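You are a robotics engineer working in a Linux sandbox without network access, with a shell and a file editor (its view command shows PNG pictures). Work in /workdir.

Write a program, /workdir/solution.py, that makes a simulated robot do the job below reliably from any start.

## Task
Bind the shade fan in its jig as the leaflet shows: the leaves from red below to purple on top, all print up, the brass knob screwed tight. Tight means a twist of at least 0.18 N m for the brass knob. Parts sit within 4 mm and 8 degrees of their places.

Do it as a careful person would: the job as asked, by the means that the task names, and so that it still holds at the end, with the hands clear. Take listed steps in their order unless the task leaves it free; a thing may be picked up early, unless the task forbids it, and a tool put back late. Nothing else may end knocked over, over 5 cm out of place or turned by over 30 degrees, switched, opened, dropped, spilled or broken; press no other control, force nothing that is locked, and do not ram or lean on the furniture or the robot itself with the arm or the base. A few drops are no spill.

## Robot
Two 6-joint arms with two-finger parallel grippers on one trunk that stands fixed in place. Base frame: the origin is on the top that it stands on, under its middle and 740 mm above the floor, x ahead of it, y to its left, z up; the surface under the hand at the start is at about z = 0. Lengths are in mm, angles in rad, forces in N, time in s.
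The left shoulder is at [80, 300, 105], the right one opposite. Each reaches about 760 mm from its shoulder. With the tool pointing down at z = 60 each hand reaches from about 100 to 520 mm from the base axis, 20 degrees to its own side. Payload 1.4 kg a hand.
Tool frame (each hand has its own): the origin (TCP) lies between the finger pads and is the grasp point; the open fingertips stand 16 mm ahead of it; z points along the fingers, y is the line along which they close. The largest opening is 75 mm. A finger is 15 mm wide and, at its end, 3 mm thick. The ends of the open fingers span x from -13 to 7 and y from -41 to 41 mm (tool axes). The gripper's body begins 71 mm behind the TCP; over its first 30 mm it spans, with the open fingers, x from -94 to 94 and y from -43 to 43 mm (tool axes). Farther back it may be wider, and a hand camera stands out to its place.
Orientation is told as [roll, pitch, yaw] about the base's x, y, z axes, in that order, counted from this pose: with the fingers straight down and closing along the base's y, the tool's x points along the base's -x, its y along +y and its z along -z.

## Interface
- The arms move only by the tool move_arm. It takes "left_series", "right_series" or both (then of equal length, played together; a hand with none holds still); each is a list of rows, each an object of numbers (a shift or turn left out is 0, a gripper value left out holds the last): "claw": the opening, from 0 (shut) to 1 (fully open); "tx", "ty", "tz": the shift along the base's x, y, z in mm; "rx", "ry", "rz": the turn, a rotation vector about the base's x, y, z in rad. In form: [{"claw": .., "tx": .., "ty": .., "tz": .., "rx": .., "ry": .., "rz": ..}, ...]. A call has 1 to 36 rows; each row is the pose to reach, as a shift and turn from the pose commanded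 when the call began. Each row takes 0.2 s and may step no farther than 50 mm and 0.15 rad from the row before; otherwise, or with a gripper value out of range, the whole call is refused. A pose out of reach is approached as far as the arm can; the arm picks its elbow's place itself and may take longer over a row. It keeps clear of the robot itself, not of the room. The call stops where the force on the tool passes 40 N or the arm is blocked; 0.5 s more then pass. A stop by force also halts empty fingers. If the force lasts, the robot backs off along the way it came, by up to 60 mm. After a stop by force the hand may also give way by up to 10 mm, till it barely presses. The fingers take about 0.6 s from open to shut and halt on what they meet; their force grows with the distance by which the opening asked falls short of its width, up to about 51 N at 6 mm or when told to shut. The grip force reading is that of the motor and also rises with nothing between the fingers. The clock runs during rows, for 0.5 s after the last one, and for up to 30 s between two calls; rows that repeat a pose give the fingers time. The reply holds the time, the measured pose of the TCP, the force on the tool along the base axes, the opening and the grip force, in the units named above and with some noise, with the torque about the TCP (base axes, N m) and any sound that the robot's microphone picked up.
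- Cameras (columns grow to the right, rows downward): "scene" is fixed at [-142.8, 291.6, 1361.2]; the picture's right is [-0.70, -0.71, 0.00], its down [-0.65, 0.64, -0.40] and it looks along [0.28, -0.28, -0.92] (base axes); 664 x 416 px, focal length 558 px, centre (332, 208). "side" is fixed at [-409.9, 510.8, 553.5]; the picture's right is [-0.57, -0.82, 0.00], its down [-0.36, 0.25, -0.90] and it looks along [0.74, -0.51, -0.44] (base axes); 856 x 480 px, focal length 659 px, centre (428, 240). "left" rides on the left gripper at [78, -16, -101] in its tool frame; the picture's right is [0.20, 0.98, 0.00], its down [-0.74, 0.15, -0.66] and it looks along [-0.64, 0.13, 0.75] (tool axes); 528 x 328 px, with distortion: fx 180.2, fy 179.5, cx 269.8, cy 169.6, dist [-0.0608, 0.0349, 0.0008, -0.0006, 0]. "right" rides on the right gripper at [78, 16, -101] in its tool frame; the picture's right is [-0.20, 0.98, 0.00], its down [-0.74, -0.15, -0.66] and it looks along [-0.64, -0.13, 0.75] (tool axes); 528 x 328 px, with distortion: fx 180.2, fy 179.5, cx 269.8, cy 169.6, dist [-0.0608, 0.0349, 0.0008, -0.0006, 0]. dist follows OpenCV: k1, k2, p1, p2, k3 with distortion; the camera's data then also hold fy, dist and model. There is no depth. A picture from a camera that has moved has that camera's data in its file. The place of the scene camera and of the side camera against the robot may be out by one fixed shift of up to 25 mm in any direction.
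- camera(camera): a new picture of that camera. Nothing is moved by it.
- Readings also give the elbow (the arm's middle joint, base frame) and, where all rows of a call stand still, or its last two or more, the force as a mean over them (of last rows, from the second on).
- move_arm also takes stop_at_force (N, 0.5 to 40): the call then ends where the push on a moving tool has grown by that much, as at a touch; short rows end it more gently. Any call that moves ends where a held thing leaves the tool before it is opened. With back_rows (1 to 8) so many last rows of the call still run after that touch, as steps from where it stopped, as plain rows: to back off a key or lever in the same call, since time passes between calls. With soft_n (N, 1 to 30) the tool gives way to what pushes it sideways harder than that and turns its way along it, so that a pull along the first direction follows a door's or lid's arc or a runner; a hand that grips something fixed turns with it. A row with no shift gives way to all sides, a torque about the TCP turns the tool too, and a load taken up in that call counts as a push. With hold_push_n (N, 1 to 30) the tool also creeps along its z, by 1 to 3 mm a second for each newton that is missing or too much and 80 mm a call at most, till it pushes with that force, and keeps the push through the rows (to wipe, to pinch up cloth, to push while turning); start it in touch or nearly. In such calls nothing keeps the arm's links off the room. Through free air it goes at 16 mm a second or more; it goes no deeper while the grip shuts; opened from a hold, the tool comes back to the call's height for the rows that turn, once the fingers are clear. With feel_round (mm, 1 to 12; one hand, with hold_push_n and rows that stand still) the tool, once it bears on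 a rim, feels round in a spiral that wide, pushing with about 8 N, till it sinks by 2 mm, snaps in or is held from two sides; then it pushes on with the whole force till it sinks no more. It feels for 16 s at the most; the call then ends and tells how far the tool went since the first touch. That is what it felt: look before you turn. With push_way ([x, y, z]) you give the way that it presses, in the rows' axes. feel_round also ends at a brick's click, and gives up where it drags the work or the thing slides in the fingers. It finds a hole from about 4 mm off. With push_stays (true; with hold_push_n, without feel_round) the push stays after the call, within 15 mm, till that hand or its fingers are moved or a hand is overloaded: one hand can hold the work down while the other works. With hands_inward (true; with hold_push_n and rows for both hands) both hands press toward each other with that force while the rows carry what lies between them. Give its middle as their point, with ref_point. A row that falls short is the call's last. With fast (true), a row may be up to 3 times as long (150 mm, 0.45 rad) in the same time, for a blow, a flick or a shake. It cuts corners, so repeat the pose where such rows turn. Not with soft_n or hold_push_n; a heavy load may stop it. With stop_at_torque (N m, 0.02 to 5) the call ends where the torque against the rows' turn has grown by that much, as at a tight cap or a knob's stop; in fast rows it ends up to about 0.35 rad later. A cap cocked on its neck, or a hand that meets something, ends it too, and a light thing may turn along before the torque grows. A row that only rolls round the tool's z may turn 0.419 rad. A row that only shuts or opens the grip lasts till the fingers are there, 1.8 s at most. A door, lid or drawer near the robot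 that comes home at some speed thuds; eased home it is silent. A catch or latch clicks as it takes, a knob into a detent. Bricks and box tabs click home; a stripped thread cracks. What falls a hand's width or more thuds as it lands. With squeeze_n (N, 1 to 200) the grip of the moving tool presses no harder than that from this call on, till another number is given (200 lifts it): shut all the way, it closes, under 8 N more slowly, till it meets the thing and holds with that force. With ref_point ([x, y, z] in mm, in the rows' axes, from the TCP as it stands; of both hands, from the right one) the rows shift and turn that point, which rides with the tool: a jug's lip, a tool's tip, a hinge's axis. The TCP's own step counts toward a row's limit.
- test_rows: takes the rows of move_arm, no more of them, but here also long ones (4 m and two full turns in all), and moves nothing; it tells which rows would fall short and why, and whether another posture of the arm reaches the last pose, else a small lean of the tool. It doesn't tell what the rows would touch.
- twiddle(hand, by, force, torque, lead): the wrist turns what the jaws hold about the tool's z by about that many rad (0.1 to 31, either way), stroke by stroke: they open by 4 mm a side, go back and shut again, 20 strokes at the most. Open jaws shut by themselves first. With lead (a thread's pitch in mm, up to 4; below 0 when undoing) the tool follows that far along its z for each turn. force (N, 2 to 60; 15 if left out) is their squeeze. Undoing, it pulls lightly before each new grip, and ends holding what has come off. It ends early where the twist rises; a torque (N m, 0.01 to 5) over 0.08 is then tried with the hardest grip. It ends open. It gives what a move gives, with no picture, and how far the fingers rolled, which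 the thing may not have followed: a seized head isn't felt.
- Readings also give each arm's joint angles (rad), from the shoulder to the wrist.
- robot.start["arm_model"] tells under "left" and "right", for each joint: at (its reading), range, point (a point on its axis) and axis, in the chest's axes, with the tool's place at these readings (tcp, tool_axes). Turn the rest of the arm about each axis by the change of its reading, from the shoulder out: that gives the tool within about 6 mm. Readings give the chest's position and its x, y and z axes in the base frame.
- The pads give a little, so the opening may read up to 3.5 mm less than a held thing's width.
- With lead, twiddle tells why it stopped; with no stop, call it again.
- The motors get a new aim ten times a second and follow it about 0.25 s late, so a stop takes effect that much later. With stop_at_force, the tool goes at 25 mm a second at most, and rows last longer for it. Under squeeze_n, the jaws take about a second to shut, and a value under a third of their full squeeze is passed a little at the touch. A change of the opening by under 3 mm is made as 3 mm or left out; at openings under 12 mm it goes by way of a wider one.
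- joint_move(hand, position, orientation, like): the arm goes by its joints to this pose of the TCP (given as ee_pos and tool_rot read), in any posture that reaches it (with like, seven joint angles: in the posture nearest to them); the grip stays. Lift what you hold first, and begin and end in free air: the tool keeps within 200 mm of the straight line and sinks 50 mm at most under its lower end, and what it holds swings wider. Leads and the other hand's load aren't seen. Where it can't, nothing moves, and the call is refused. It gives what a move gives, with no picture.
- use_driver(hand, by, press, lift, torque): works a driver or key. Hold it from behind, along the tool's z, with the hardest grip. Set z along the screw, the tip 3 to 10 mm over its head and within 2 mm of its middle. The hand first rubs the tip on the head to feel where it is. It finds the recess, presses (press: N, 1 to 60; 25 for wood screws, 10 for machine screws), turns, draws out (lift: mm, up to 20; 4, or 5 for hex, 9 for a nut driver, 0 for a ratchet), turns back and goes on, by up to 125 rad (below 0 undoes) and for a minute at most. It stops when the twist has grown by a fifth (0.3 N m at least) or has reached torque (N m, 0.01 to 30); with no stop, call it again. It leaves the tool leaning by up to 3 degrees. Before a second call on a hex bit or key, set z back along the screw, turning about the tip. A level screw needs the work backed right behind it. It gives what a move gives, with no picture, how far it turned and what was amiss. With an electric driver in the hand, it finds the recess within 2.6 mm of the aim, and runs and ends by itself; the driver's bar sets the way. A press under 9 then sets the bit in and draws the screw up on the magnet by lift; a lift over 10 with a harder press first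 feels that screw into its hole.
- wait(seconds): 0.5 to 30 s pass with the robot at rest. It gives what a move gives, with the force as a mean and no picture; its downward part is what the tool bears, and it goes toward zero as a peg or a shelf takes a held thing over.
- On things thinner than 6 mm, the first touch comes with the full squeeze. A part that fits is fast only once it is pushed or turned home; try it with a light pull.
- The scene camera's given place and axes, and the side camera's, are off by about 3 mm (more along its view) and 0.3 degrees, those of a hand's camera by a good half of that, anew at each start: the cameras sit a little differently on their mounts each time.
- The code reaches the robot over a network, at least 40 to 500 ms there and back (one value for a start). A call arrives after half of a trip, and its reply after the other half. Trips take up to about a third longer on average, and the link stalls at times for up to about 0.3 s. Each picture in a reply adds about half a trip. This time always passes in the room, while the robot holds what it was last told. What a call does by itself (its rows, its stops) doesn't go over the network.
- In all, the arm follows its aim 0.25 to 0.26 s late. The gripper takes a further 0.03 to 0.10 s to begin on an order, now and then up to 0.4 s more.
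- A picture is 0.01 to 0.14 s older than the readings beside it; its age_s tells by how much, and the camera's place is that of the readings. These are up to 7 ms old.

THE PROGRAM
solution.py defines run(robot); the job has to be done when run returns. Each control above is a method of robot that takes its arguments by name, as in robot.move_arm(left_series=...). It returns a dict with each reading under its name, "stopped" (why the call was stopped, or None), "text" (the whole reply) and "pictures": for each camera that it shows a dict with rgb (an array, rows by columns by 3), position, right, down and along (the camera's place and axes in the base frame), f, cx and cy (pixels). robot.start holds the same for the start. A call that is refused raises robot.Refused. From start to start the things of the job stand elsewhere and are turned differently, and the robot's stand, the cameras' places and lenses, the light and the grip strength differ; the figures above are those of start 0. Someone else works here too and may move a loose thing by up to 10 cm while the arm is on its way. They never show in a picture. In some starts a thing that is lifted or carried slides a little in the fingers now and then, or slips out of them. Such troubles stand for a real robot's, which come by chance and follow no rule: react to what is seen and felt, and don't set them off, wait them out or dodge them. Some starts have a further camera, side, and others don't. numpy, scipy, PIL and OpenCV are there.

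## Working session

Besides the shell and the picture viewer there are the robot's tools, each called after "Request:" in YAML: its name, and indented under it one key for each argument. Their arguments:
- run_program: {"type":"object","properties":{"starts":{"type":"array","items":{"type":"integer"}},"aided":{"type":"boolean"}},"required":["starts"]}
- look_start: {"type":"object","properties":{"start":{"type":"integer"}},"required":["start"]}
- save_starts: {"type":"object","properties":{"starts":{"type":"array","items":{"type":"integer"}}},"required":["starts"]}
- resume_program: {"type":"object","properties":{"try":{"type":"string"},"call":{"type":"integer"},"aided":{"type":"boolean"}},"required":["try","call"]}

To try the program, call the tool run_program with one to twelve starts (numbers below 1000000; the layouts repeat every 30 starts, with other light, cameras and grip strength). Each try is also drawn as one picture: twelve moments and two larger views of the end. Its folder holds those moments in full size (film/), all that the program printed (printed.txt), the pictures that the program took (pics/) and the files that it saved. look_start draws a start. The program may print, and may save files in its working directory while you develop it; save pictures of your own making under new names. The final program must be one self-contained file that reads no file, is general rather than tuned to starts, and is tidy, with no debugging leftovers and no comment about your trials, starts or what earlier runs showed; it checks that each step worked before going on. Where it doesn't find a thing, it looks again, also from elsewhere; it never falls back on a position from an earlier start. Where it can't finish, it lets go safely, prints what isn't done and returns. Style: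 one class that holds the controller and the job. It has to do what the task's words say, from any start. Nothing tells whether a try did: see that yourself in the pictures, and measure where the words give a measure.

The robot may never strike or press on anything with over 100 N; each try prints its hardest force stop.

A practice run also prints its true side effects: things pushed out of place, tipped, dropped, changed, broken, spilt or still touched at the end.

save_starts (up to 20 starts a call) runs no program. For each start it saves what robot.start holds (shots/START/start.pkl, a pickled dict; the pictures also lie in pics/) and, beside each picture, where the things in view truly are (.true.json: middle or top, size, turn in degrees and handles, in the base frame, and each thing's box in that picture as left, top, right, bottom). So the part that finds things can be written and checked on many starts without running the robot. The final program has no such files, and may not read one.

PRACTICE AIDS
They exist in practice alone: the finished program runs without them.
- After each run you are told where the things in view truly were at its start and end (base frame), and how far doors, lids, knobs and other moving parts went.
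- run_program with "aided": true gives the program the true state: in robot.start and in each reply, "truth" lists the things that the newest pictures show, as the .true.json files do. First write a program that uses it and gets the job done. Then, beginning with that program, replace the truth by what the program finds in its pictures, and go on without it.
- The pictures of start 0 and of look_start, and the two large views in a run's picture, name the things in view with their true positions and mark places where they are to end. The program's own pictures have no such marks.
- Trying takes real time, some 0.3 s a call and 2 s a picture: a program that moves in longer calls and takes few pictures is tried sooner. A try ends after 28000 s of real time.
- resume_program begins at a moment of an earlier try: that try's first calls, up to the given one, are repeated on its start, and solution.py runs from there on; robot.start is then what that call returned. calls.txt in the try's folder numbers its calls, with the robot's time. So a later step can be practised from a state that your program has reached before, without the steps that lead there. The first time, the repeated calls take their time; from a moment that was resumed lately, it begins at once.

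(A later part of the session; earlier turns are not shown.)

```bash
cd /workdir && sed -n 1,520p src/d_job.py
```

```text
# ---------------------------------------------------------------- ways to hold the things

TIPS = np.array([(7, 0, 16), (-5, 0, 16)], float)


def hand_points(opening):
    """Points on the outside of the hand; all but the fingertips carry a margin."""
    back = [(-14, 9), (-24, -2), (-34, -13), (-45, -22), (-58, -30), (-72, -38), (-97, -44)]
    finger = [(x, y, 16) for x in (7, 1, -5) for y in (0, 4)] + [(x, y, z) for x, z in back for y in (0, 9)]
    finger += [(9, 8, 0), (9, 14, -20), (9, 20, -40), (-20, 16, -30), (-40, 20, -50)]
    body = [(x, y, z) for x, z in ((-97, -60), (-97, -100), (0, -62), (45, -62), (100, -80), (105, -130)) for y in (0, 43)]
    half = np.r_[np.array(finger, float) + (0, opening / 2, 0), body]
    return np.r_[half, half * (1, -1, 1)]


def grip_at(point, yaw, tilt, depth):
    R = turn(UP * np.radians(yaw)) @ turn([0, -np.radians(tilt), 0]) @ DOWN
    return pose(R, np.array(point) - depth * R[:, 2])


def grips_of(name):
    """The ways to hold a thing, each with its cost: poses of the tool in the thing's frame."""
    if name == 'knob':
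        return [(2 * abs(tilt), grip_at((0, 0, 6), yaw, tilt, 10) @ shift(x=-3 * (tilt < 0)))
                for yaw in range(0, 360, 15) for tilt in (-22, -11, 0, 10, 20, 30)]
    if name == 'back cover':
        return [(abs(tilt) + .3 * abs(yaw - 180), grip_at(HOLE + UP * 29, yaw, tilt, 8))
                for yaw in range(0, 360, 15) for tilt in range(-10, 41, 10)]
    return [(abs(tilt) + cost, grip_at((x, 0, 2), yaw, tilt, 9))
            for x, yaw, cost in ((-20, 0, 0), (2, 180, 12), (20, 0, 30), (-25, 180, 30), (30, 180, 30))
            for tilt in range(-10, 36, 5)]


def suits_jig(name, grip):
    """Whether a thing that is held like this can be seen well enough, with the fingers clear of the jig's pins."""
    if name == 'knob':
        return -.17 < grip[2, 0] < .45
    if name == 'back cover':
        return abs(grip[2, 0]) < .3
    x = apply(grip, TIPS.mean(0))[0]
    return -34 < x < -5 if grip[0, 0] < 0 else -16 < x < 22


def width_of(name):
    return {'knob': 2 * KNOB_RADIUS, 'back cover': 6}.get(name, WIDTH)


# ---------------------------------------------------------------- the job

HANDS = ('left', 'right')
STICTION = np.array([6, 11, -10, 7, 7, 8]) * 1e-3
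CRUISE = 135
MARGIN = 9
PATIENCE = 4500
AREA = np.array([(-20, -720), (520, 720)])
MAP = np.array([(-80, -800), (760, 800)])
NEAR = (.025, .025, .03, 5, 5, 3), (10, 4, 2, 2)
STEADY = (.004, .004, .008, 1.5, 1.5, .7), (5, 2, 2)
STRIDE = .135
CAUGHT = 6
SPOTS = np.stack(np.mgrid[-10:10.1:.25, -10:10.1:.25], -1)


def clears_pole(arm, q):
    """Whether the wrist's motor and the hand stay off the pole that leans back from the trunk."""
    tool, _, axes = chain(arm, q)
    points = np.r_[[apply(tool, arm.wrist) + 72 * arm.sign[1] * axes[4]], apply(tool, hand_points(50))]
    gaps = np.hypot(points[:, 0] + .27 * (points[:, 2] - 90).clip(0), points[:, 1])
    return gaps[0] > 68 and gaps[1:].min() > 38


def alike(T, U, limit):
    return norm((T - U)[:3] * (60, 60, 60, 1)) < limit


def belief_round(spot, spread):
    """A map of SPOTS that tells how likely each is, for something that should be at this spot."""
    return (1 + (norm(SPOTS - spot, axis=2) / spread) ** 2 / 6) ** -4


class FanBinder:
    def __init__(self, robot):
        self.robot, self.now = robot, robot.start
        chest = np.array(robot.start['chest position'])
        self.arms = {hand: make_arm(robot.start['arm_model'][hand], chest) for hand in HANDS}
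        self.aims = {hand: self.joints(hand) for hand in HANDS}
        self.mounts = {hand: inv(self.tool(hand)) @ make_view(robot.start['pictures'][hand]).pose for hand in HANDS}
        self.hand = HANDS[0]
        self.parked = set()
        self.places = {}
        self.scene_shift = np.eye(4)
        self.bare = self.clutter = None
        self.layers, self.top = 0, None
        self.post = HOLE + UP * (SEAT + POST)
        self.load = self.held = None
        self.sights, self.tried, self.barred, self.margin = {}, [], [], MARGIN
        self.stroke, self.bias, self.turns = [], 0, 0

    # ------------------------------------------------------------ moving

    @property
    def arm(self):
        return self.arms[self.hand]

    def joints(self, hand):
        return np.array(self.now[hand + '_joint angles'])[JOINTS]

    def tool(self, hand):
        R = Rotation.from_euler('xyz', self.now[hand + '_tool_rot']).as_matrix()
        return pose(R @ DOWN, self.now[hand + '_ee_pos'])

    def opening(self):
        return self.now[self.hand + '_grip_width']

    def series(self, route, opening=None):
        start, turned, rows = forward(self.arm, self.aims[self.hand]), np.zeros(3), []
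        for q in route:
            T = forward(self.arm, q)
            least = rotation_vector(T @ inv(start))
            turned = min((least + 2 * np.pi * k * unit(least) for k in (0, -1, 1)), key=lambda v: norm(v - turned))
            values = np.r_[T[:3, 3] - start[:3, 3], turned]
            rows.append(dict(zip(('tx', 'ty', 'tz', 'rx', 'ry', 'rz'), values.tolist())))
            if opening is not None:
                rows[-1]['claw'] = opening / 75
        return {self.hand + '_series': rows}

    def play(self, route, opening=None, **options):
        """Takes the working hand through these joint angles, one row for each."""
        self.parked.discard(self.hand)
        for first in range(0, len(route), 36):
            part = route[first:first + 36]
            self.now = self.robot.move_arm(**self.series(part, opening), **options)
            self.aims[self.hand] = part[-1].copy()
            short = re.search(r'out of reach\D*(\d*)', self.now['text'])
            if short:
                self.barred.append((self.hand, forward(self.arm, part[:int(short.group(1) or 0) or None][-1]), 20))
            if self.now['stopped'] or short:
                self.aims[self.hand] = self.joints(self.hand)
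                raise RuntimeError('the arm stopped: %s' % (self.now['stopped'] or 'out of reach'))

    def move(self, marks, pace=25, settle=False, **options):
        """Moves through these joint angles; to settle, it ends with a dying shake that frees the sticking joints."""
        route, before = [], self.aims[self.hand]
        for q in marks:
            for count in range(1, 200):
                part = [before + (q - before) * i / count for i in range(count + 1)]
                poses = [forward(self.arm, p) for p in part]
                if all(norm(A[:3, 3] - B[:3, 3]) < pace and norm(rotation_vector(A @ inv(B))) < .14
                       for A, B in zip(poses, poses[1:])):
                    break
            route, before = route + part[1:], q
        if settle:
            route += [before + STICTION * size for size in (2.6, -2.4, 2.1, -1.9, 1.7, -1.4, 1.2, -1, 0)]
        self.play(route, **options)
        if settle:
            off = self.joints(self.hand) - self.aims[self.hand]
            self.aims[self.hand] += off - .6 * np.clip(off, -.006, .006)

    def go(self, *poses, **options):
        self.move([lean_to_reach(self.arm, T) for T in poses], **options)

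    def grip(self, opening, **options):
        self.play([self.aims[self.hand]] * 2, opening, **options)

    def dipped(self, q, depth, point=(0, 0, 0)):
        """The joint angles at which a point that rides with the tool has sunk this far by the shoulder alone."""
        T, points, axes = chain(self.arm, q)
        return q + np.eye(6)[1] * depth / -np.cross(axes[1], apply(T, point) - points[1])[2]

    def poise(self, T, height, point=(0, 0, 0), **options):
        """Settles where a dip by this height leads to the pose."""
        self.move([self.dipped(lean_to_reach(self.arm, T), -height, point)], pace=12, settle=True, **options)

    def dip(self, depth, point=(0, 0, 0)):
        """Sinks by the shoulder alone, so that the other joints stay where they have settled."""
        q = self.aims[self.hand].copy()
        q[1] = self.joints(self.hand)[1] + STICTION[1]
        self.move([self.dipped(q, depth, point)], pace=3)

    def aloft(self, T):
        """Joint angles above this pose at which the hand and its load pass over the work and round the trunk."""
        load = apply(inv(self.held), body_of(self.load)) if self.load else TIPS
        T = shift(z=max(0, CRUISE - T[2, 3])) @ T
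        for _ in range(8):
            q = lean_to_reach(self.arm, T)
            points = apply(forward(self.arm, q), load)
            low, near = 86 - points[:, 2].min(), 65 - norm(points[:, :2], axis=1).min()
            if max(low, near) < 1:
                break
            T = shift(*unit(T[:2, 3]) * max(near, 0), max(low, 0)) @ T
        return q

    def way(self, start, end):
        """Joint angles from above one pose to above another, as straight as the arm's own base allows."""
        ends = [self.aloft(start), self.aloft(end)]
        a, b = (forward(self.arm, q)[:3, 3] - np.r_[self.arm.base, 0] for q in ends)
        angles = np.arctan2([a[1], b[1]], [a[0], b[0]])
        least = min(norm(a[:2]), norm(b[:2]), 240)
        count = int(max(norm(b - a) / 42, abs(ends[1] - ends[0]).sum() / .25)) + 1
        marks = []
        for part in np.arange(1, count) / count:
            point, angle = a + part * (b - a), angles[0] + part * (angles[1] - angles[0])
            point[:2] = self.arm.base + max(norm(point[:2]), least) * np.array([np.cos(angle), np.sin(angle)])
            marks.append(self.aloft(pose(forward(self.arm, ends[0] + part * (ends[1] - ends[0]))[:3, :3], point)))
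        return [ends[0]] + marks + [ends[1]]

    def rise(self):
        T = forward(self.arm, self.aims[self.hand])
        marks = [lean_to_reach(self.arm, shift(z=z) @ T) for z in (12, 28, 50) if T[2, 3] + z < CRUISE - 10]
        self.move(marks + [self.aloft(T)])

    def travel(self, T, **options):
        if forward(self.arm, self.aims[self.hand])[2, 3] < CRUISE - 30:
            self.rise()
        self.move(self.way(forward(self.arm, self.aims[self.hand]), T), pace=46, **options)

    def is_barred(self, hand, T):
        return any(other == hand and alike(T, U, limit) for other, U, limit in self.barred)

    def passes(self, T, margin=0):
        """Asks the robot whether the hand can get to this pose, and that far round it, without meeting the robot."""
        marks = self.way(forward(self.arm, self.aims[self.hand]), T)
        round_it = [shift(*margin * way) @ T for way in np.array([(0, 0), (1, 0), (0, 1), (-1, 0), (0, -1)])]
        route = marks[:-1:len(marks) // 30 + 1] + marks[-1:] + [lean_to_reach(self.arm, U) for U in round_it]
        if all(clears_pole(self.arm, q) for q in route[1:]):
            if not self.robot.test_rows(**self.series(route)).get(self.hand + ' hand would fall short'):
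                return True
        self.barred.append((self.hand, T, 3 + self.margin))
        return False

    def relax(self):
        """Settles for less room round the hand from now on."""
        self.barred, self.margin = [], self.margin / 3

    def narrow(self, name):
        """The opening with which the fingers go down beside a thing."""
        return max(34, width_of(name) + (18 if self.margin == MARGIN else 13))

    def wide(self, name):
        """The opening on the way to a thing: full for the sake of the view, unless room is short."""
        return 75 if self.margin == MARGIN else self.narrow(name)

    def park(self):
        """Swings the working hand out to its own side, clear of the work and of the scene camera's view."""
        side = 1 if self.hand == 'left' else -1
        if self.hand not in self.parked:
            self.travel(level(*(self.arm.base + (-30, side * 260)), CRUISE, side * 1.7) @ pose(DOWN))
            self.parked.add(self.hand)

    def use(self, hand):
        self.hand = HANDS[1 - HANDS.index(hand)]
        self.park()
        self.hand = hand

    # ------------------------------------------------------------ looking

    def look(self):
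        view = make_view(self.robot.camera(camera=self.hand)['pictures'][self.hand])
        view.tool = view.pose @ inv(self.mounts[self.hand])
        cover_gripper(view, view.tool, self.opening())
        return view

    def overview(self, picture=None):
        view = make_view(picture or self.robot.camera(camera='scene')['pictures']['scene'])
        view.pose = self.scene_shift @ view.pose
        cover(view, corners_of((-42, -42, 0), (42, 42, 95)))
        for hand in HANDS:
            cover_arm(view, self.arms[hand], self.joints(hand))
        return view

    def filled(self):
        """How many plates lie in the jig, counting one that doesn't lie right yet."""
        stray = [T for name, T in self.places.items() if name in PLATES[self.layers:][:1] and name != self.load]
        return self.layers + sum(norm((T - self.places['jig'])[:2, 3]) < 45 for T in stray if 'jig' in self.places)

    def spot(self, view, name):
        """Where the scene camera may show a thing; the less striking ones are sought apart from the known ones."""
        view = SimpleNamespace(**{**vars(view), 'free': view.free.copy()})
        for other, T in self.places.items():
            if other != name and name not in LEAVES:
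                cover(view, apply(T, body_of(other)), 1)
        return hints(view, name, self.filled(), *AREA)

    def explore(self):
        """Maps the table with the scene camera, with the arms in two places, and sets that camera right by the jig."""
        views = [self.overview(self.robot.start['pictures']['scene'])]
        for self.hand in HANDS:
            self.park()
        views.append(self.overview())
        for name in LEAVES + ['jig', 'front cover', 'back cover', 'knob']:
            score, T = max((self.spot(view, name)[0] for view in views), key=lambda found: found[0])
            if score > .4:
                self.places[name] = T
        rough = self.places.get('jig')
        self.locate('jig')
        if rough is not None and norm(self.places['jig'][:2, 3] - rough[:2, 3]) < 40:
            self.scene_shift = shift(*(self.places['jig'] - rough)[:2, 3])
            self.places = {name: T if name == 'jig' else self.scene_shift @ T for name, T in self.places.items()}
        for view in views:
            view.pose = self.scene_shift @ view.pose
        busy, seen = np.swapaxes([occupied(view, *MAP) for view in views], 0, 1)
        busy, seen = busy.any(0) & (busy | ~seen).all(0), seen.any(0)
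        self.bare, strange = seen & ~busy, np.uint8(busy)
        for name, T in self.places.items():
            outline = apply(T, body_of(name) + 14 * np.sign(body_of(name)))[:, :2]
            cv2.fillConvexPoly(strange, cv2.convexHull(np.int32((outline - MAP[0]) / CELL)[:, ::-1].copy()), 0)
        self.clutter = 1.4 * CELL * (cv2.distanceTransform(strange, cv2.DIST_L2, 3) - 1).clip(0)

    def hover(self, point, spared):
        """Brings a hand's camera over this point, if any can get there; spared hands come last."""
        options = []
        for hand, arm in self.arms.items():
            out = point[:2] - arm.base
            radius = min(max(norm(out), 175), 135 + .6 * norm(out))
            for roll in np.arange(-3, 4) * .6 if norm(out) < 620 else []:
                T = level(*(arm.base + radius * unit(out)), CRUISE, np.arctan2(out[1], out[0]) + roll) @ pose(DOWN)
                T = T @ shift(x=10)
                cost = radius / 10 + 4 * abs(roll) + self.crowding(T, 75) / 4 + 5 * (hand != self.hand)
                options.append((cost + 100 * (hand in spared), hand, T))
        for _, hand, T in sorted(options, key=lambda option: option[0]):
            self.use(hand)
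            if self.passes(T):
                self.travel(T, opening=75)
                return True
        return False

    def guesses(self, name):
        """Places to look for a thing: where it was, where the scene camera hints at it, then everywhere."""
        if name in self.places:
            yield self.places[name]
        self.park()
        view = self.overview()
        yield from (T for score, T in self.spot(view, name) if score > .2)
        middle = self.places.get(name, self.places.get('jig', shift(250)))[:2, 3]
        spots = [(x, y) for x in (110, 260, 410) for y in range(-630, 631, 180) if abs(abs(y) - 300) > 100 or x > 150]

        def remoteness(spot):
            return norm(spot - middle) + 400 * plan_view(view, np.subtract(spot, 80), np.add(spot, 80), 0)[1].mean()

        yield from (shift(*spot) for spot in sorted(spots, key=remoteness))

    def locate(self, name):
        """Finds a thing with a hand's camera, looking from right above it."""
        spared = list(self.sights) if name != 'jig' and self.margin < MARGIN else []
        for guess in self.guesses(name):
            for attempt in range(3):
                if not self.hover(guess[:3, 3], spared):
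                    break
                view = self.look()
                T = recognise(view, name, guess, self.filled(), self.top)
                if T is None:
                    break
                if norm((T - guess)[:2, 3]) < 30 * (1 + attempt):
                    self.places[name] = T
                    return view
                guess = T
        raise LookupError('the %s is nowhere to be seen' % name)

    def refind(self, view, name, doubt=None):
        """Brings the place of a thing up to date from this picture; doubt: how far off it may be, if that is known."""
        was = self.places[name]
        found = doubt and fit(view, name, shape_of(name, self.filled(), self.top), was, *doubt)
        T = found.pose if found and found.share > .5 else recognise(view, name, was, self.filled(), self.top, 60)
        if T is not None:
            self.places[name] = T
        if T is None or norm((T - was)[:3, 3]) > (25 if doubt else 70) or norm(rotation_vector(T @ inv(was))) > .3:
            raise RuntimeError('the %s is not where it was' % name)
        return T

    def find_top(self, view):
        """Finds how the uppermost plate lies in the jig, which then helps to find the jig."""
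        self.top, name = None, PLATES[self.layers - 1]
        jig = self.refind(view, 'jig', NEAR)
        found = fit(view, name, shape_of(name), jig @ shift(z=SEAT + THICK * (self.layers - 1)),
                    (1e-4, 1e-4, .02, 2, 2, .01), (5, 2, 2))
        if found.share > .55 and self.filled() == self.layers:
            self.top = inv(jig) @ found.pose
        return self.refind(view, 'jig', NEAR)

    def find_load(self, view):
        """Finds how the hand holds its load now, and marks what the load hides."""
        if abs(self.opening() - width_of(self.load) + 1) > 2.6:
            raise RuntimeError('the %s is not in the fingers' % self.load)
        shape, best = seen_from(self.held, shape_of(self.load)), None
        spread = (.03, .05, .05, 2, 2.5, 2.5) if self.load == 'back cover' else (.03, .05, .025, 4, 2.5, 3)
        pivot, slides = shift(z=9), (0,) if self.load in ('knob', 'back cover') else (0, 12, -12)
        for pitch, slide in [(p, s) for p in (0, .15, -.15, .3, -.3, .5, -.5) for s in slides]:
            guess = view.tool @ pivot @ pose(turn([0, pitch, 0]), (slide, 0, 0)) @ inv(pivot)
            found = fit(view, self.load, shape, guess, spread, (14, 5, 2, 2))
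            if best is None or found.share > best.share + .06 and found.score > best.score:
                best = found
            if best.share > .68:
                break
        if best.share < .45:
            raise RuntimeError('the %s lies askew in the fingers' % self.load)
        T = best.pose @ inv(self.held)
        self.held = inv(T) @ view.tool
        cover(view, apply(T, body_of(self.load)))
        return T

    def watch(self):
        """The load's pose in the jig's frame."""
        view = self.look()
        T = self.find_load(view)
        return inv(self.refind(view, 'jig', STEADY)) @ T

    # ------------------------------------------------------------ planning

    def crowding(self, T, opening):
        """The cost of a pose of the hand near the trunk or an arm's base."""
        points = apply(T, hand_points(opening))
        gaps = [norm(points[:, :2] - centre, axis=1).min() for centre in [(0, 0)] + [arm.base for arm in self.arms.values()]]
        return 2 * max(0, 90 - min(gaps))

    def strain(self, hand, T, opening=50):
        q = inverse(self.arms[hand], T)
        room = slack(self.arms[hand], q)
        if room < .07 or norm(T[:2, 3]) < 220 and not clears_pole(self.arms[hand], q):
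            return np.inf
        return 3 / room + self.crowding(T, opening)

    def heights(self, points, but):
        """How high things stand under these points; what is unknown is taken to rise steeply from its outline."""
        cells = np.clip(np.round((points[:, :2] - MAP[0]) / CELL), 0, np.array(self.clutter.shape) - 1).astype(int)
        tops = self.clutter[cells[:, 0], cells[:, 1]]
        for name, T in self.places.items():
            x, y, _ = apply(inv(level(*T[:3, 3], yaw_of(T))), points).T
            for x0, y0, length, width, top in blocks_of(name, self.layers) if name != but else []:
                tops = np.maximum(tops, (T[2, 3] + top) * ((abs(x - x0) < length + 3) & (abs(y - y0) < width + 3)))
        return tops

    def hindrance(self, name, hand, T):
        """The cost of taking or leaving a thing with the tool at this pose."""
        cost = self.strain(hand, T)
        if cost < np.inf:
            points = apply(T, hand_points(width_of(name) + 18))
            cost += 4 * np.maximum(self.heights(points, name) - points[:, 2].clip(0), 0).max()
        return cost

    def on_post(self, z, yaw):
        return level(self.post[0], self.post[1], z, yaw)

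    def turned(self, yaw):
        return self.places['jig'] @ self.on_post(SEAT + POST - 3, yaw)

    def sweep(self, hand, grip):
        """The yaws in the jig, in clockwise order, through which this hand can turn the knob in one stroke."""
        yaws, best, run = -np.arange(0, 4 * np.pi, STRIDE), [], []
        for yaw in yaws:
            T = self.turned(yaw) @ grip
            run = run + [yaw] if self.strain(hand, T) < 130 and not self.is_barred(hand, T) else []
            best = max(best, run, key=len)
        return best[max(0, len(best) - 21) // 2:][:21]

    def goal(self, name, hand, grip):
        """Where a thing is in the jig's frame as it meets the tip of the post, or None if it can't get there."""
        if name == 'knob':
            yaws = self.sweep(hand, grip)
            return self.on_post(self.post[2], yaws[0]) if len(yaws) > 4 else None
        if name == 'back cover':
            return shift(z=self.post[2])
        return self.on_post(self.post[2], np.arctan2(-self.post[1], PINS[0][0] - self.post[0])) @ pose(t=-HOLE)

    def placing(self, name, hand, grip):
        """The cost of bringing a thing, held like this, into the jig."""
        if not suits_jig(name, grip):
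            return np.inf
        if name == 'knob':
            count = len(self.sweep(hand, grip))
            return 3 * (21 - count) if count > 4 else np.inf
        return max(self.strain(hand, self.places['jig'] @ shift(z=z) @ grip) for z in (SEAT + THICK * self.layers, 73))

    def plan(self, name):
        """Chooses a hand and a grip, and tells whether they serve all the way into the jig."""
        options, costs = [], {}
        places = {hand: self.sights.get(hand, self.places[name]) for hand in HANDS}
        for hand in HANDS:
            for cost, grip in grips_of(name):
                T = places[hand] @ grip
                cost += self.hindrance(name, hand, T) + 5 * (hand != self.hand)
                cost += sum(25 for other, U in self.tried if other == hand and alike(T, U, 20))
                if cost < np.inf:
                    key = hand, round(grip[2, 0], 2) if name == 'knob' else len(options)
                    if key not in costs:
                        costs[key] = self.placing(name, hand, grip)
                    options += [(cost + costs[key], hand, grip, True), (cost + 200, hand, grip, False)]
        for cost, hand, grip, direct in sorted(options, key=lambda option: option[0]):
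            goal = self.goal(name, hand, grip) if direct and cost < np.inf else None
            poses = [places[hand] @ grip] + ([] if goal is None else [self.places['jig'] @ goal @ grip])
            if cost < np.inf and not any(self.is_barred(hand, T) for T in poses):
                self.use(hand)
                if abs(self.opening() - self.wide(name)) > 4:
                    self.grip(self.wide(name))
                if all(self.passes(T, self.margin) for T in poses):
                    self.places[name] = places[hand]
                    return grip, goal is not None
        self.relax()
        raise RuntimeError('the %s is out of reach' % name)

    def resting_places(self):
        """Places to put the load down, best first: where it came from, then bare spots of the table."""
        name, origin, jig = self.load, self.places[self.load], self.places['jig']
        busy, seen = occupied(self.overview(), *MAP)
        room = cv2.distanceTransform(np.uint8(self.bare & ~(busy & seen)), cv2.DIST_L2, 3) * CELL
        spine = [(x, 0, 0) for x in ((0,) if name == 'knob' else np.linspace(-62, 62, 7))]
        places = []
        for x in range(100, 440, 20):
            for y in range(-640, 641, 20):
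                for yaw in np.radians(np.arange(0, 360, 15)):
                    T = level(x, y, 0, yaw)
                    cells = np.round((apply(T, spine)[:, :2] - MAP[0]) / CELL).astype(int)
                    gap = room[cells[:, 0], cells[:, 1]].min()
                    if gap > 32:
                        places.append((norm(T[:2, 3] - jig[:2, 3]) / 20 + 3 * max(0, 52 - gap), T))
        if origin[2, 2] > .997 and origin[2, 3] < 21 and norm((origin - jig)[:2, 3]) > 90:
            places.append((-20, origin))
        onward = [(cost + self.placing(name, hand, grip), hand, grip) for hand in HANDS
                  for cost, grip in grips_of(name) if abs(grip[2, 0]) < (.1 if name in ('knob', 'back cover') else .3)]
```

```bash
cd /workdir && sed -n 520,915p src/d_job.py
```

```text
                  for cost, grip in grips_of(name) if abs(grip[2, 0]) < (.1 if name in ('knob', 'back cover') else .3)]
        onward = [option for option in onward if option[0] < np.inf]
        ranked = []
        for cost, T in sorted(places, key=lambda place: place[0]):
            if len(ranked) > 8 and cost > ranked[8][0] - 10:
                break
            cost += self.hindrance(name, self.hand, T @ self.held)
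            if cost < np.inf:
                cost += min([300] + [more + self.strain(hand, T @ grip) for more, hand, grip in onward])
                ranked = sorted(ranked + [(cost, T)], key=lambda place: place[0])
        return [T for _, T in ranked[:12]]

    # ------------------------------------------------------------ taking and leaving

    def overhang(self, grip):
        """How far the fingertips stand out below a thing that is held like this."""
        return max(0, -apply(grip, TIPS)[:, 2].min())

    def take(self, name, grip):
        self.tried.append((self.hand, self.places[name] @ grip))
        self.sights.pop(self.hand, None)
        self.travel(self.places[name] @ grip, opening=self.wide(name))
        T = self.sights[self.hand] = self.refind(self.look(), name)
        self.grip(self.narrow(name))
        if self.strain(self.hand, T @ grip) == np.inf or not self.passes(T @ grip, self.margin / 2):
            raise RuntimeError('the %s cannot be taken like this' % name)
        self.go(shift(z=35) @ T @ grip)
        T = self.refind(self.look(), name, NEAR)
        on_table = T[2, 3] < 8 and name != 'back cover'
        self.poise(shift(z=self.overhang(grip) * on_table) @ T @ grip, 7)
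        self.dip(10 if on_table else 7)
        held = inv(T) @ self.tool(self.hand)
        held[:3, 3] -= held[:3, 1] * (held[:3, 1] @ (held[:3, 3] - grip[:3, 3]))
        self.sights = {}
        self.grip(0, squeeze_n=35)
        if abs(self.opening() - width_of(name) + 1) > 2.6:
            raise RuntimeError('the fingers missed the %s' % name)
        self.load, self.held = name, held
        self.rise()
        self.find_load(self.look())

    def let_go(self):
        self.grip(self.narrow(self.load))
        self.load = self.held = None
        self.rise()

    def put_down(self):
        """Leaves the load where it can be taken anew."""
        for T in self.resting_places():
            on_table = T[2, 3] < 8
            if self.passes(T @ self.held, self.margin / 2):
                self.travel(T @ self.held)
                self.find_load(self.look())
                self.go(shift(z=25) @ T @ self.held)
                self.go(shift(z=self.overhang(self.held) * on_table - 2) @ T @ self.held, pace=5)
                self.places[self.load] = T
                return self.let_go()
        raise LookupError('there is no room to put the %s down' % self.load)

    # ------------------------------------------------------------ working in the jig

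    def survey(self, name, grip):
        """With the empty hand: finds the post, and the jig as it shows from where this thing will go on."""
        seat = shift(z=8) @ self.goal(name, self.hand, grip) @ grip
        self.travel(self.places['jig'] @ seat, opening=self.wide(name))
        self.refind(self.look(), 'jig')
        if self.layers and self.filled() == self.layers:
            aside = self.places['jig'] @ shift(*(self.post - apply(seat, (30, 0, 12)))[:2], 8) @ seat
            if self.strain(self.hand, aside) < 45 and not self.is_barred(self.hand, aside):
                self.go(aside)
            view = self.look()
            jig = self.find_top(view)
            tip = fit(view, 'post', lambda eye: post_shape(self.layers, eye), jig @ pose(t=self.post),
                      (.005, .005, .001, 1, 1, .1), (3, 2, 2))
            if tip.share > .5:
                self.post[:2] += .8 * (apply(inv(jig), tip.pose[:3, 3]) - self.post)[:2]
        if name == 'knob':
            return self.survey_stroke(grip)
        self.go(self.places['jig'] @ seat)
        self.refind(self.look(), 'jig', NEAR)

    def survey_stroke(self, grip):
        """With the empty hand: where the tip of the post shows from each part of a stroke that turns the knob."""
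        yaws, tips = [], []
        while not yaws or not all(self.passes(self.turned(yaw) @ grip, self.margin) for yaw in yaws[-1:] + yaws[:-1:4]):
            yaws = self.sweep(self.hand, grip)
            if len(yaws) < 5:
                self.relax()
                raise RuntimeError('the hand cannot turn the knob')
        marks = np.linspace(yaws[-1], yaws[0], len(yaws) // 6 + 3)
        for yaw in marks:
            seat = self.places['jig'] @ self.on_post(self.post[2] + 8, yaw) @ grip
            if tips:
                self.go(seat)
            else:
                self.travel(seat, opening=self.wide('knob'))
                self.go(self.refind(self.look(), 'jig') @ self.on_post(self.post[2] + 8, yaw) @ grip)
            tips.append(apply(self.refind(self.look(), 'jig', NEAR), self.post))
        curve = np.polyfit(marks, tips, 2)
        self.stroke = [pose(self.places['jig'][:3, :3] @ turn(UP * yaw), np.polyval(curve, yaw)) for yaw in yaws]

    def approach(self, goal):
        """Brings the load over the jig."""
        self.travel(self.places['jig'] @ goal @ self.held)
        self.find_load(self.look())
        self.go(self.places['jig'] @ shift(z=14) @ goal @ self.held)
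        self.watch()

    def check_reach(self):
        if self.placing(self.load, self.hand, self.held) == np.inf:
            raise RuntimeError('the %s has shifted too far in the fingers' % self.load)

    def seat_cover(self):
        """Lowers the back cover between the jig's pins."""
        self.approach(shift(z=self.post[2]))
        marks = np.array([(-64, 0, 0), (60, 0, 0)])
        for height in (72, 42):
            for _ in range(6):
                self.check_reach()
                self.go(self.places['jig'] @ shift(z=height) @ self.held, pace=12, settle=True)
                if abs(apply(self.watch(), marks) - marks)[:, :2].max() < 1.4:
                    break
        self.go(self.places['jig'] @ shift(z=SEAT - 3) @ self.held, pace=6)

    def align(self, goal, hole, belief, drift):
        """Settles where a dip has good odds to bring the hole onto the post; tells where it will land, and from what height."""
        odds = cv2.GaussianBlur(belief, (0, 0), 3)
        best = SPOTS[np.unravel_index(odds.argmax(), odds.shape)]
        for attempt in range(10):
            self.check_reach()
            point = apply(inv(self.held), hole)
            self.poise(self.places['jig'] @ shift(*best - drift) @ goal @ self.held, 4.5, point)
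            seen = self.watch()
            off, q = apply(seen, hole) - self.post, self.joints(self.hand)
            before, after = (apply(inv(self.places['jig']) @ forward(self.arm, p), point)
                             for p in (q, self.dipped(q, off[2] + 1, point)))
            landing = (off + after - before)[:2] + drift
            worth = odds.flat[norm(SPOTS - landing, axis=2).argmin()] / odds.max()
            swing = abs(apply(seen, (PINS[0][0], 0, 0))[1]) if self.load != 'knob' else 0
            if worth > .85 - .05 * attempt and swing < 1.6 + .06 * attempt and 1 < off[2] < 9:
                break
        return landing, off[2]

    def touch(self, goal, hole, belief, drift=0):
        """Dips the load toward the post: where its hole should land, where it has got to, and its height by the joints."""
        landing, height = self.align(goal, hole, belief, drift)
        self.dip(height + 7.5, apply(inv(self.held), hole))
        landed = apply(self.watch(), hole) - self.post
        return landing, landed, apply(self.tool(self.hand) @ inv(self.held), hole)[2]

    def back_off(self):
        self.go(shift(z=12) @ forward(self.arm, self.aims[self.hand]), pace=6)
        self.watch()

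    def thread(self, goal):
        """Brings the load's hole onto the post; each miss tells where the post is not.

        The camera shows the load a little too far away. The knob sinks only a little, so it first
        touches the tip beside its hole to learn that height."""
        self.approach(goal)
        sight = apply(goal @ self.held, self.mounts[self.hand][:3, 3]) - self.post
        knob, drift, tips = self.load == 'knob', np.zeros(2), []
        belief = belief_round(-.8 * sight[:2] / sight[2], 1.3 if knob else .9)
        hole = np.zeros(3) if knob else HOLE
        if knob:
            tips.append(self.touch(goal, hole, belief_round(7 * (goal @ self.held)[:2, 1], 2.5))[2])
            self.back_off()
        for _ in range(20 if knob else 12):
            landing, landed, height = self.touch(goal, hole, belief, drift)
            if (height < np.median(tips) - 1.5) if knob else (landed[2] < np.median(tips + [-1]) - 2.4):
                return shift(*landed[:2]) @ goal
            tips.append(height if knob else landed[2])
            belief *= 1 - .85 / (1 + np.exp((norm(SPOTS - landed[:2], axis=2) - 1.1) / .25))
            drift = np.clip(drift + .4 * (landed[:2] - landing), -1.5, 1.5)
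            self.back_off()
        raise RuntimeError('the %s does not go onto the post' % self.load)

    def lay_plate(self):
        """Threads a leaf or the front cover and lowers it onto the stack."""
        aim = self.thread(self.goal(self.load, self.hand, self.held))
        low = SEAT + THICK * self.layers + self.overhang(self.held) + 1 - self.post[2]
        if low < -10:
            start = self.joints(self.hand)
            q = lean_to_reach(self.arm, self.places['jig'] @ shift(z=low) @ aim @ self.held)
            self.move([q + np.clip(3 * (q - start), -abs(STICTION), abs(STICTION))], pace=5)

    def check_plate(self, name, above):
        """Makes sure that this plate lies flat in its place on the stack."""
        place = shift(z=SEAT + THICK * self.layers)
        self.top = None
        slop = 2.8 if self.layers < 3 else 5
        for height in (12, 40, 25):
            self.go(self.places['jig'] @ shift(z=height) @ above, opening=self.wide(name))
            view = self.look()
            jig = self.refind(view, 'jig', NEAR)
            found = fit(view, name, shape_of(name), jig @ place, (.04, .03, .02, 2.5, 2, 2.5), (8, 3, 2, 2))
            self.places[name] = found.pose
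            off = apply(inv(jig) @ found.pose, body_of(name)) - apply(place, body_of(name))
            if is_good(view, name, found) and abs(off[:, :2]).max() < 3.6 and off[:, 2].max() < slop:
                return
        raise RuntimeError('the %s does not lie right' % name)

    def route(self, grip, z=0):
        """Joint angles for a stroke that turns the knob; grip: the tool's pose at the tip of the post."""
        return [lean_to_reach(self.arm, T @ shift(z=z) @ grip) for T in self.stroke]

    def turn_knob(self, route):
        """Follows a stroke; tells how many steps the hand got through, and whether the fingers slipped."""
        try:
            self.move(route)
        except RuntimeError:
            steps, slipped = self.progress(route), 'left the tool' in self.now['text']
            if not slipped:
                self.stroke = self.stroke[:max(5, steps)]
            return steps, slipped
        return len(route) - 1, False

    def progress(self, route):
        return int(np.argmin([norm(q - self.aims[self.hand]) for q in route]))

    def start_knob(self):
        """Sets the knob on the post and gives it its first turn."""
        self.bias, self.turns = np.clip(apply(inv(self.held), (0, 0, 6))[1], -3.5, 3.5), 0
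        self.thread(self.on_post(self.post[2], yaw_of(inv(self.places['jig']) @ self.stroke[0])))
        self.follow_post(1)
        stroke, route = self.stroke, self.route(inv(self.stroke[0]) @ self.tool(self.hand), -4)
        steps, _ = self.turn_knob(route)
        try:
            view = self.look()
            knob = self.find_load(view)
            self.places['jig'] = shift(*(stroke[steps] - stroke[0])[:3, 3]) @ self.places['jig']
            if norm((apply(inv(self.refind(view, 'jig', NEAR)), knob[:3, 3]) - self.post)[:2]) > 4:
                raise RuntimeError('the knob has slid off the post')
        except RuntimeError:
            self.move(route[steps::-1])
            raise
        self.grip(self.narrow('knob'))
        self.places['knob'] = knob
        self.load = self.held = None

    def follow_post(self, part):
        """Shifts the stroke toward where the post was last seen from its beginning."""
        drift = part * (apply(self.places['jig'], self.post) - self.stroke[0][:3, 3])
        self.stroke = [shift(*drift) @ T for T in self.stroke]

    def sits_on_post(self, view):
        """Whether the knob, just found in this picture, is on the post."""
        knob = self.places['knob'][:3, 3]
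        if knob[2] < 28 or norm(knob - apply(self.places['jig'], self.post)) > 70:
            return False
        return norm((apply(inv(self.refind(view, 'jig')), knob) - self.post)[:2]) < 12

    def knob_gap(self):
        """How far the knob stands above the front cover, if that shows."""
        view = self.look()
        jig = self.refind(view, 'jig', NEAR)
        found = fit(view, 'knob', knob_shape, jig @ self.on_post(62, 0), (.01, .01, .001, .7, .7, 3), (6, 2, 2))
        self.places['knob'] = found.pose
        x, y, z = apply(inv(jig), found.pose[:3, 3])
        if is_good(view, 'knob', found) and norm((x, y) - self.post[:2]) < 3:
            return z - SEAT - THICK * self.layers
        if self.turns < CAUGHT:
            raise RuntimeError('the knob is not on the post')
        return np.nan

    def twist(self):
        return self.now[self.hand + '_moment'][2]

    def tighten(self, route, enough):
        """Turns slowly till the twist rises, then on in small steps; tells whether it got to be enough."""
        try:
            self.play([a + (b - a) * part for a, b in zip(route, route[1:]) for part in (1 / 3, 2 / 3, 1)][:36],
                      stop_at_torque=.2)
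            return False
        except RuntimeError:
            if 'torque' not in (self.now['stopped'] or ''):
                raise
        if abs(self.joints(self.hand) - route[-1])[5] > .25:
            axis = shift(y=self.bias)
            start = forward(self.arm, self.aims[self.hand]) @ axis
            for angle in np.arange(1, 17) * .02:
                self.play([lean_to_reach(self.arm, start @ level(0, 0, 0, angle) @ inv(axis))] * 3)
                if self.twist() > enough:
                    return True
        return False

    def screw_knob(self):
        """Turns the knob down with a light grip that slips at the end, then tight with a firm one."""
        grip = pose(DOWN) @ shift(0, -self.bias, -16)
        self.survey_stroke(grip)
        tips, gaps, friction, seated = -4, [9], [.05], False
        while self.turns < 110:
            gaps.append(self.knob_gap())
            self.follow_post(.5)
            firm = seated or all(gap < .6 for gap in gaps[-3:]) or self.turns > 42
            self.move(self.route(grip, tips + 3 * (self.turns < 9))[:1], pace=8, settle=True, opening=44)
            self.grip(0, squeeze_n=200 if firm else 12)
            route, idle = self.route(grip, tips), np.clip(np.median(friction), .03, .15)
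            missed = self.opening() - 2 * KNOB_RADIUS
            if abs(missed) > 2.6:
                tips += 2 * np.sign(missed)
                if not -9 < tips < 3:
                    self.turns = 0
                    raise RuntimeError('the fingers miss the knob')
            elif not firm:
                seated = self.turn_knob(route)[1] or self.twist() > idle + .1
                friction += [self.twist()] * int(gaps[-1] > 1.5 and not seated)
            elif self.tighten(route, .29 + idle):
                self.grip(self.narrow('knob'))
                self.go(shift(z=12) @ forward(self.arm, self.aims[self.hand]))
                if self.knob_gap() > 3 and self.turns < 28:
                    raise RuntimeError('the knob jams above the cover')
                return
            steps = self.progress(route)
            self.turns += STRIDE * steps
            self.grip(self.narrow('knob'))
            self.move(self.route(grip, 4)[steps::-1])
        raise LookupError('the knob does not get tight')

    # ------------------------------------------------------------ the whole job

    def fit_in(self, name):
        """One go at a thing; tells whether it is in, or has only been put down within better reach."""
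        view = self.locate(name) if self.turns < CAUGHT else None
        if name == 'knob' and (view is None or self.sits_on_post(view)):
            self.use(max(HANDS, key=lambda hand: len(self.sweep(hand, grip_at((0, 0, 0), 0, 0, 16)))))
            self.screw_knob()
            return True
        self.sights = {hand: T for hand, T in self.sights.items() if norm((T - self.places[name])[:3, 3]) < 45}
        self.sights.setdefault(self.hand, self.places[name])
        grip, direct = self.plan(name)
        if direct:
            self.survey(name, grip)
        self.take(name, grip)
        if not direct or self.placing(name, self.hand, self.held) == np.inf:
            self.put_down()
            return False
        if name == 'knob':
            self.start_knob()
            self.screw_knob()
            return True
        above = self.goal(name, self.hand, grip) @ grip
        self.seat_cover() if name == 'back cover' else self.lay_plate()
        self.places[name] = self.places['jig'] @ shift(z=SEAT + THICK * self.layers)
        self.let_go()
        self.check_plate(name, above)
        del self.places[name]
        self.layers += 1
        return True

    def recover(self):
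        """Gets the hand empty and up in the air."""
        self.top = None
        self.grip(None)
        if self.load and self.opening() < 2.5:
            self.places[self.load] = level(*self.tool(self.hand)[:2, 3], 0, 0)
            self.load = self.held = None
        if self.load:
            self.rise()
            self.put_down()
        else:
            self.grip(min(75, max(34, self.opening() + 14)))
            self.rise()

    def add(self, name):
        self.sights, self.tried, self.barred, self.margin, trouble = {}, [], [], MARGIN, None
        for go in range(1, 21):
            if self.now['clock'] > PATIENCE:
                raise LookupError('it takes too long')
            if go % 5 == 0:
                self.relax()
            try:
                if trouble:
                    self.recover()
                    self.locate('jig')
                trouble = None
                if self.fit_in(name):
                    return
            except (RuntimeError, self.robot.Refused) as error:
                trouble = error
        raise LookupError(trouble or 'the %s cannot be brought to the jig' % name)

    def run(self):
        try:
            self.explore()
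            for name in PLATES + ['knob']:
                self.add(name)
        except (LookupError, RuntimeError, self.robot.Refused) as error:
            print('Not done: %s (%s).' % (', '.join((PLATES + ['knob'])[self.layers:]), error))
        for _ in range(3):
            try:
                self.recover()
                return self.park()
            except (LookupError, RuntimeError, self.robot.Refused) as error:
                print('The hand is not clear yet (%s).' % error)
```

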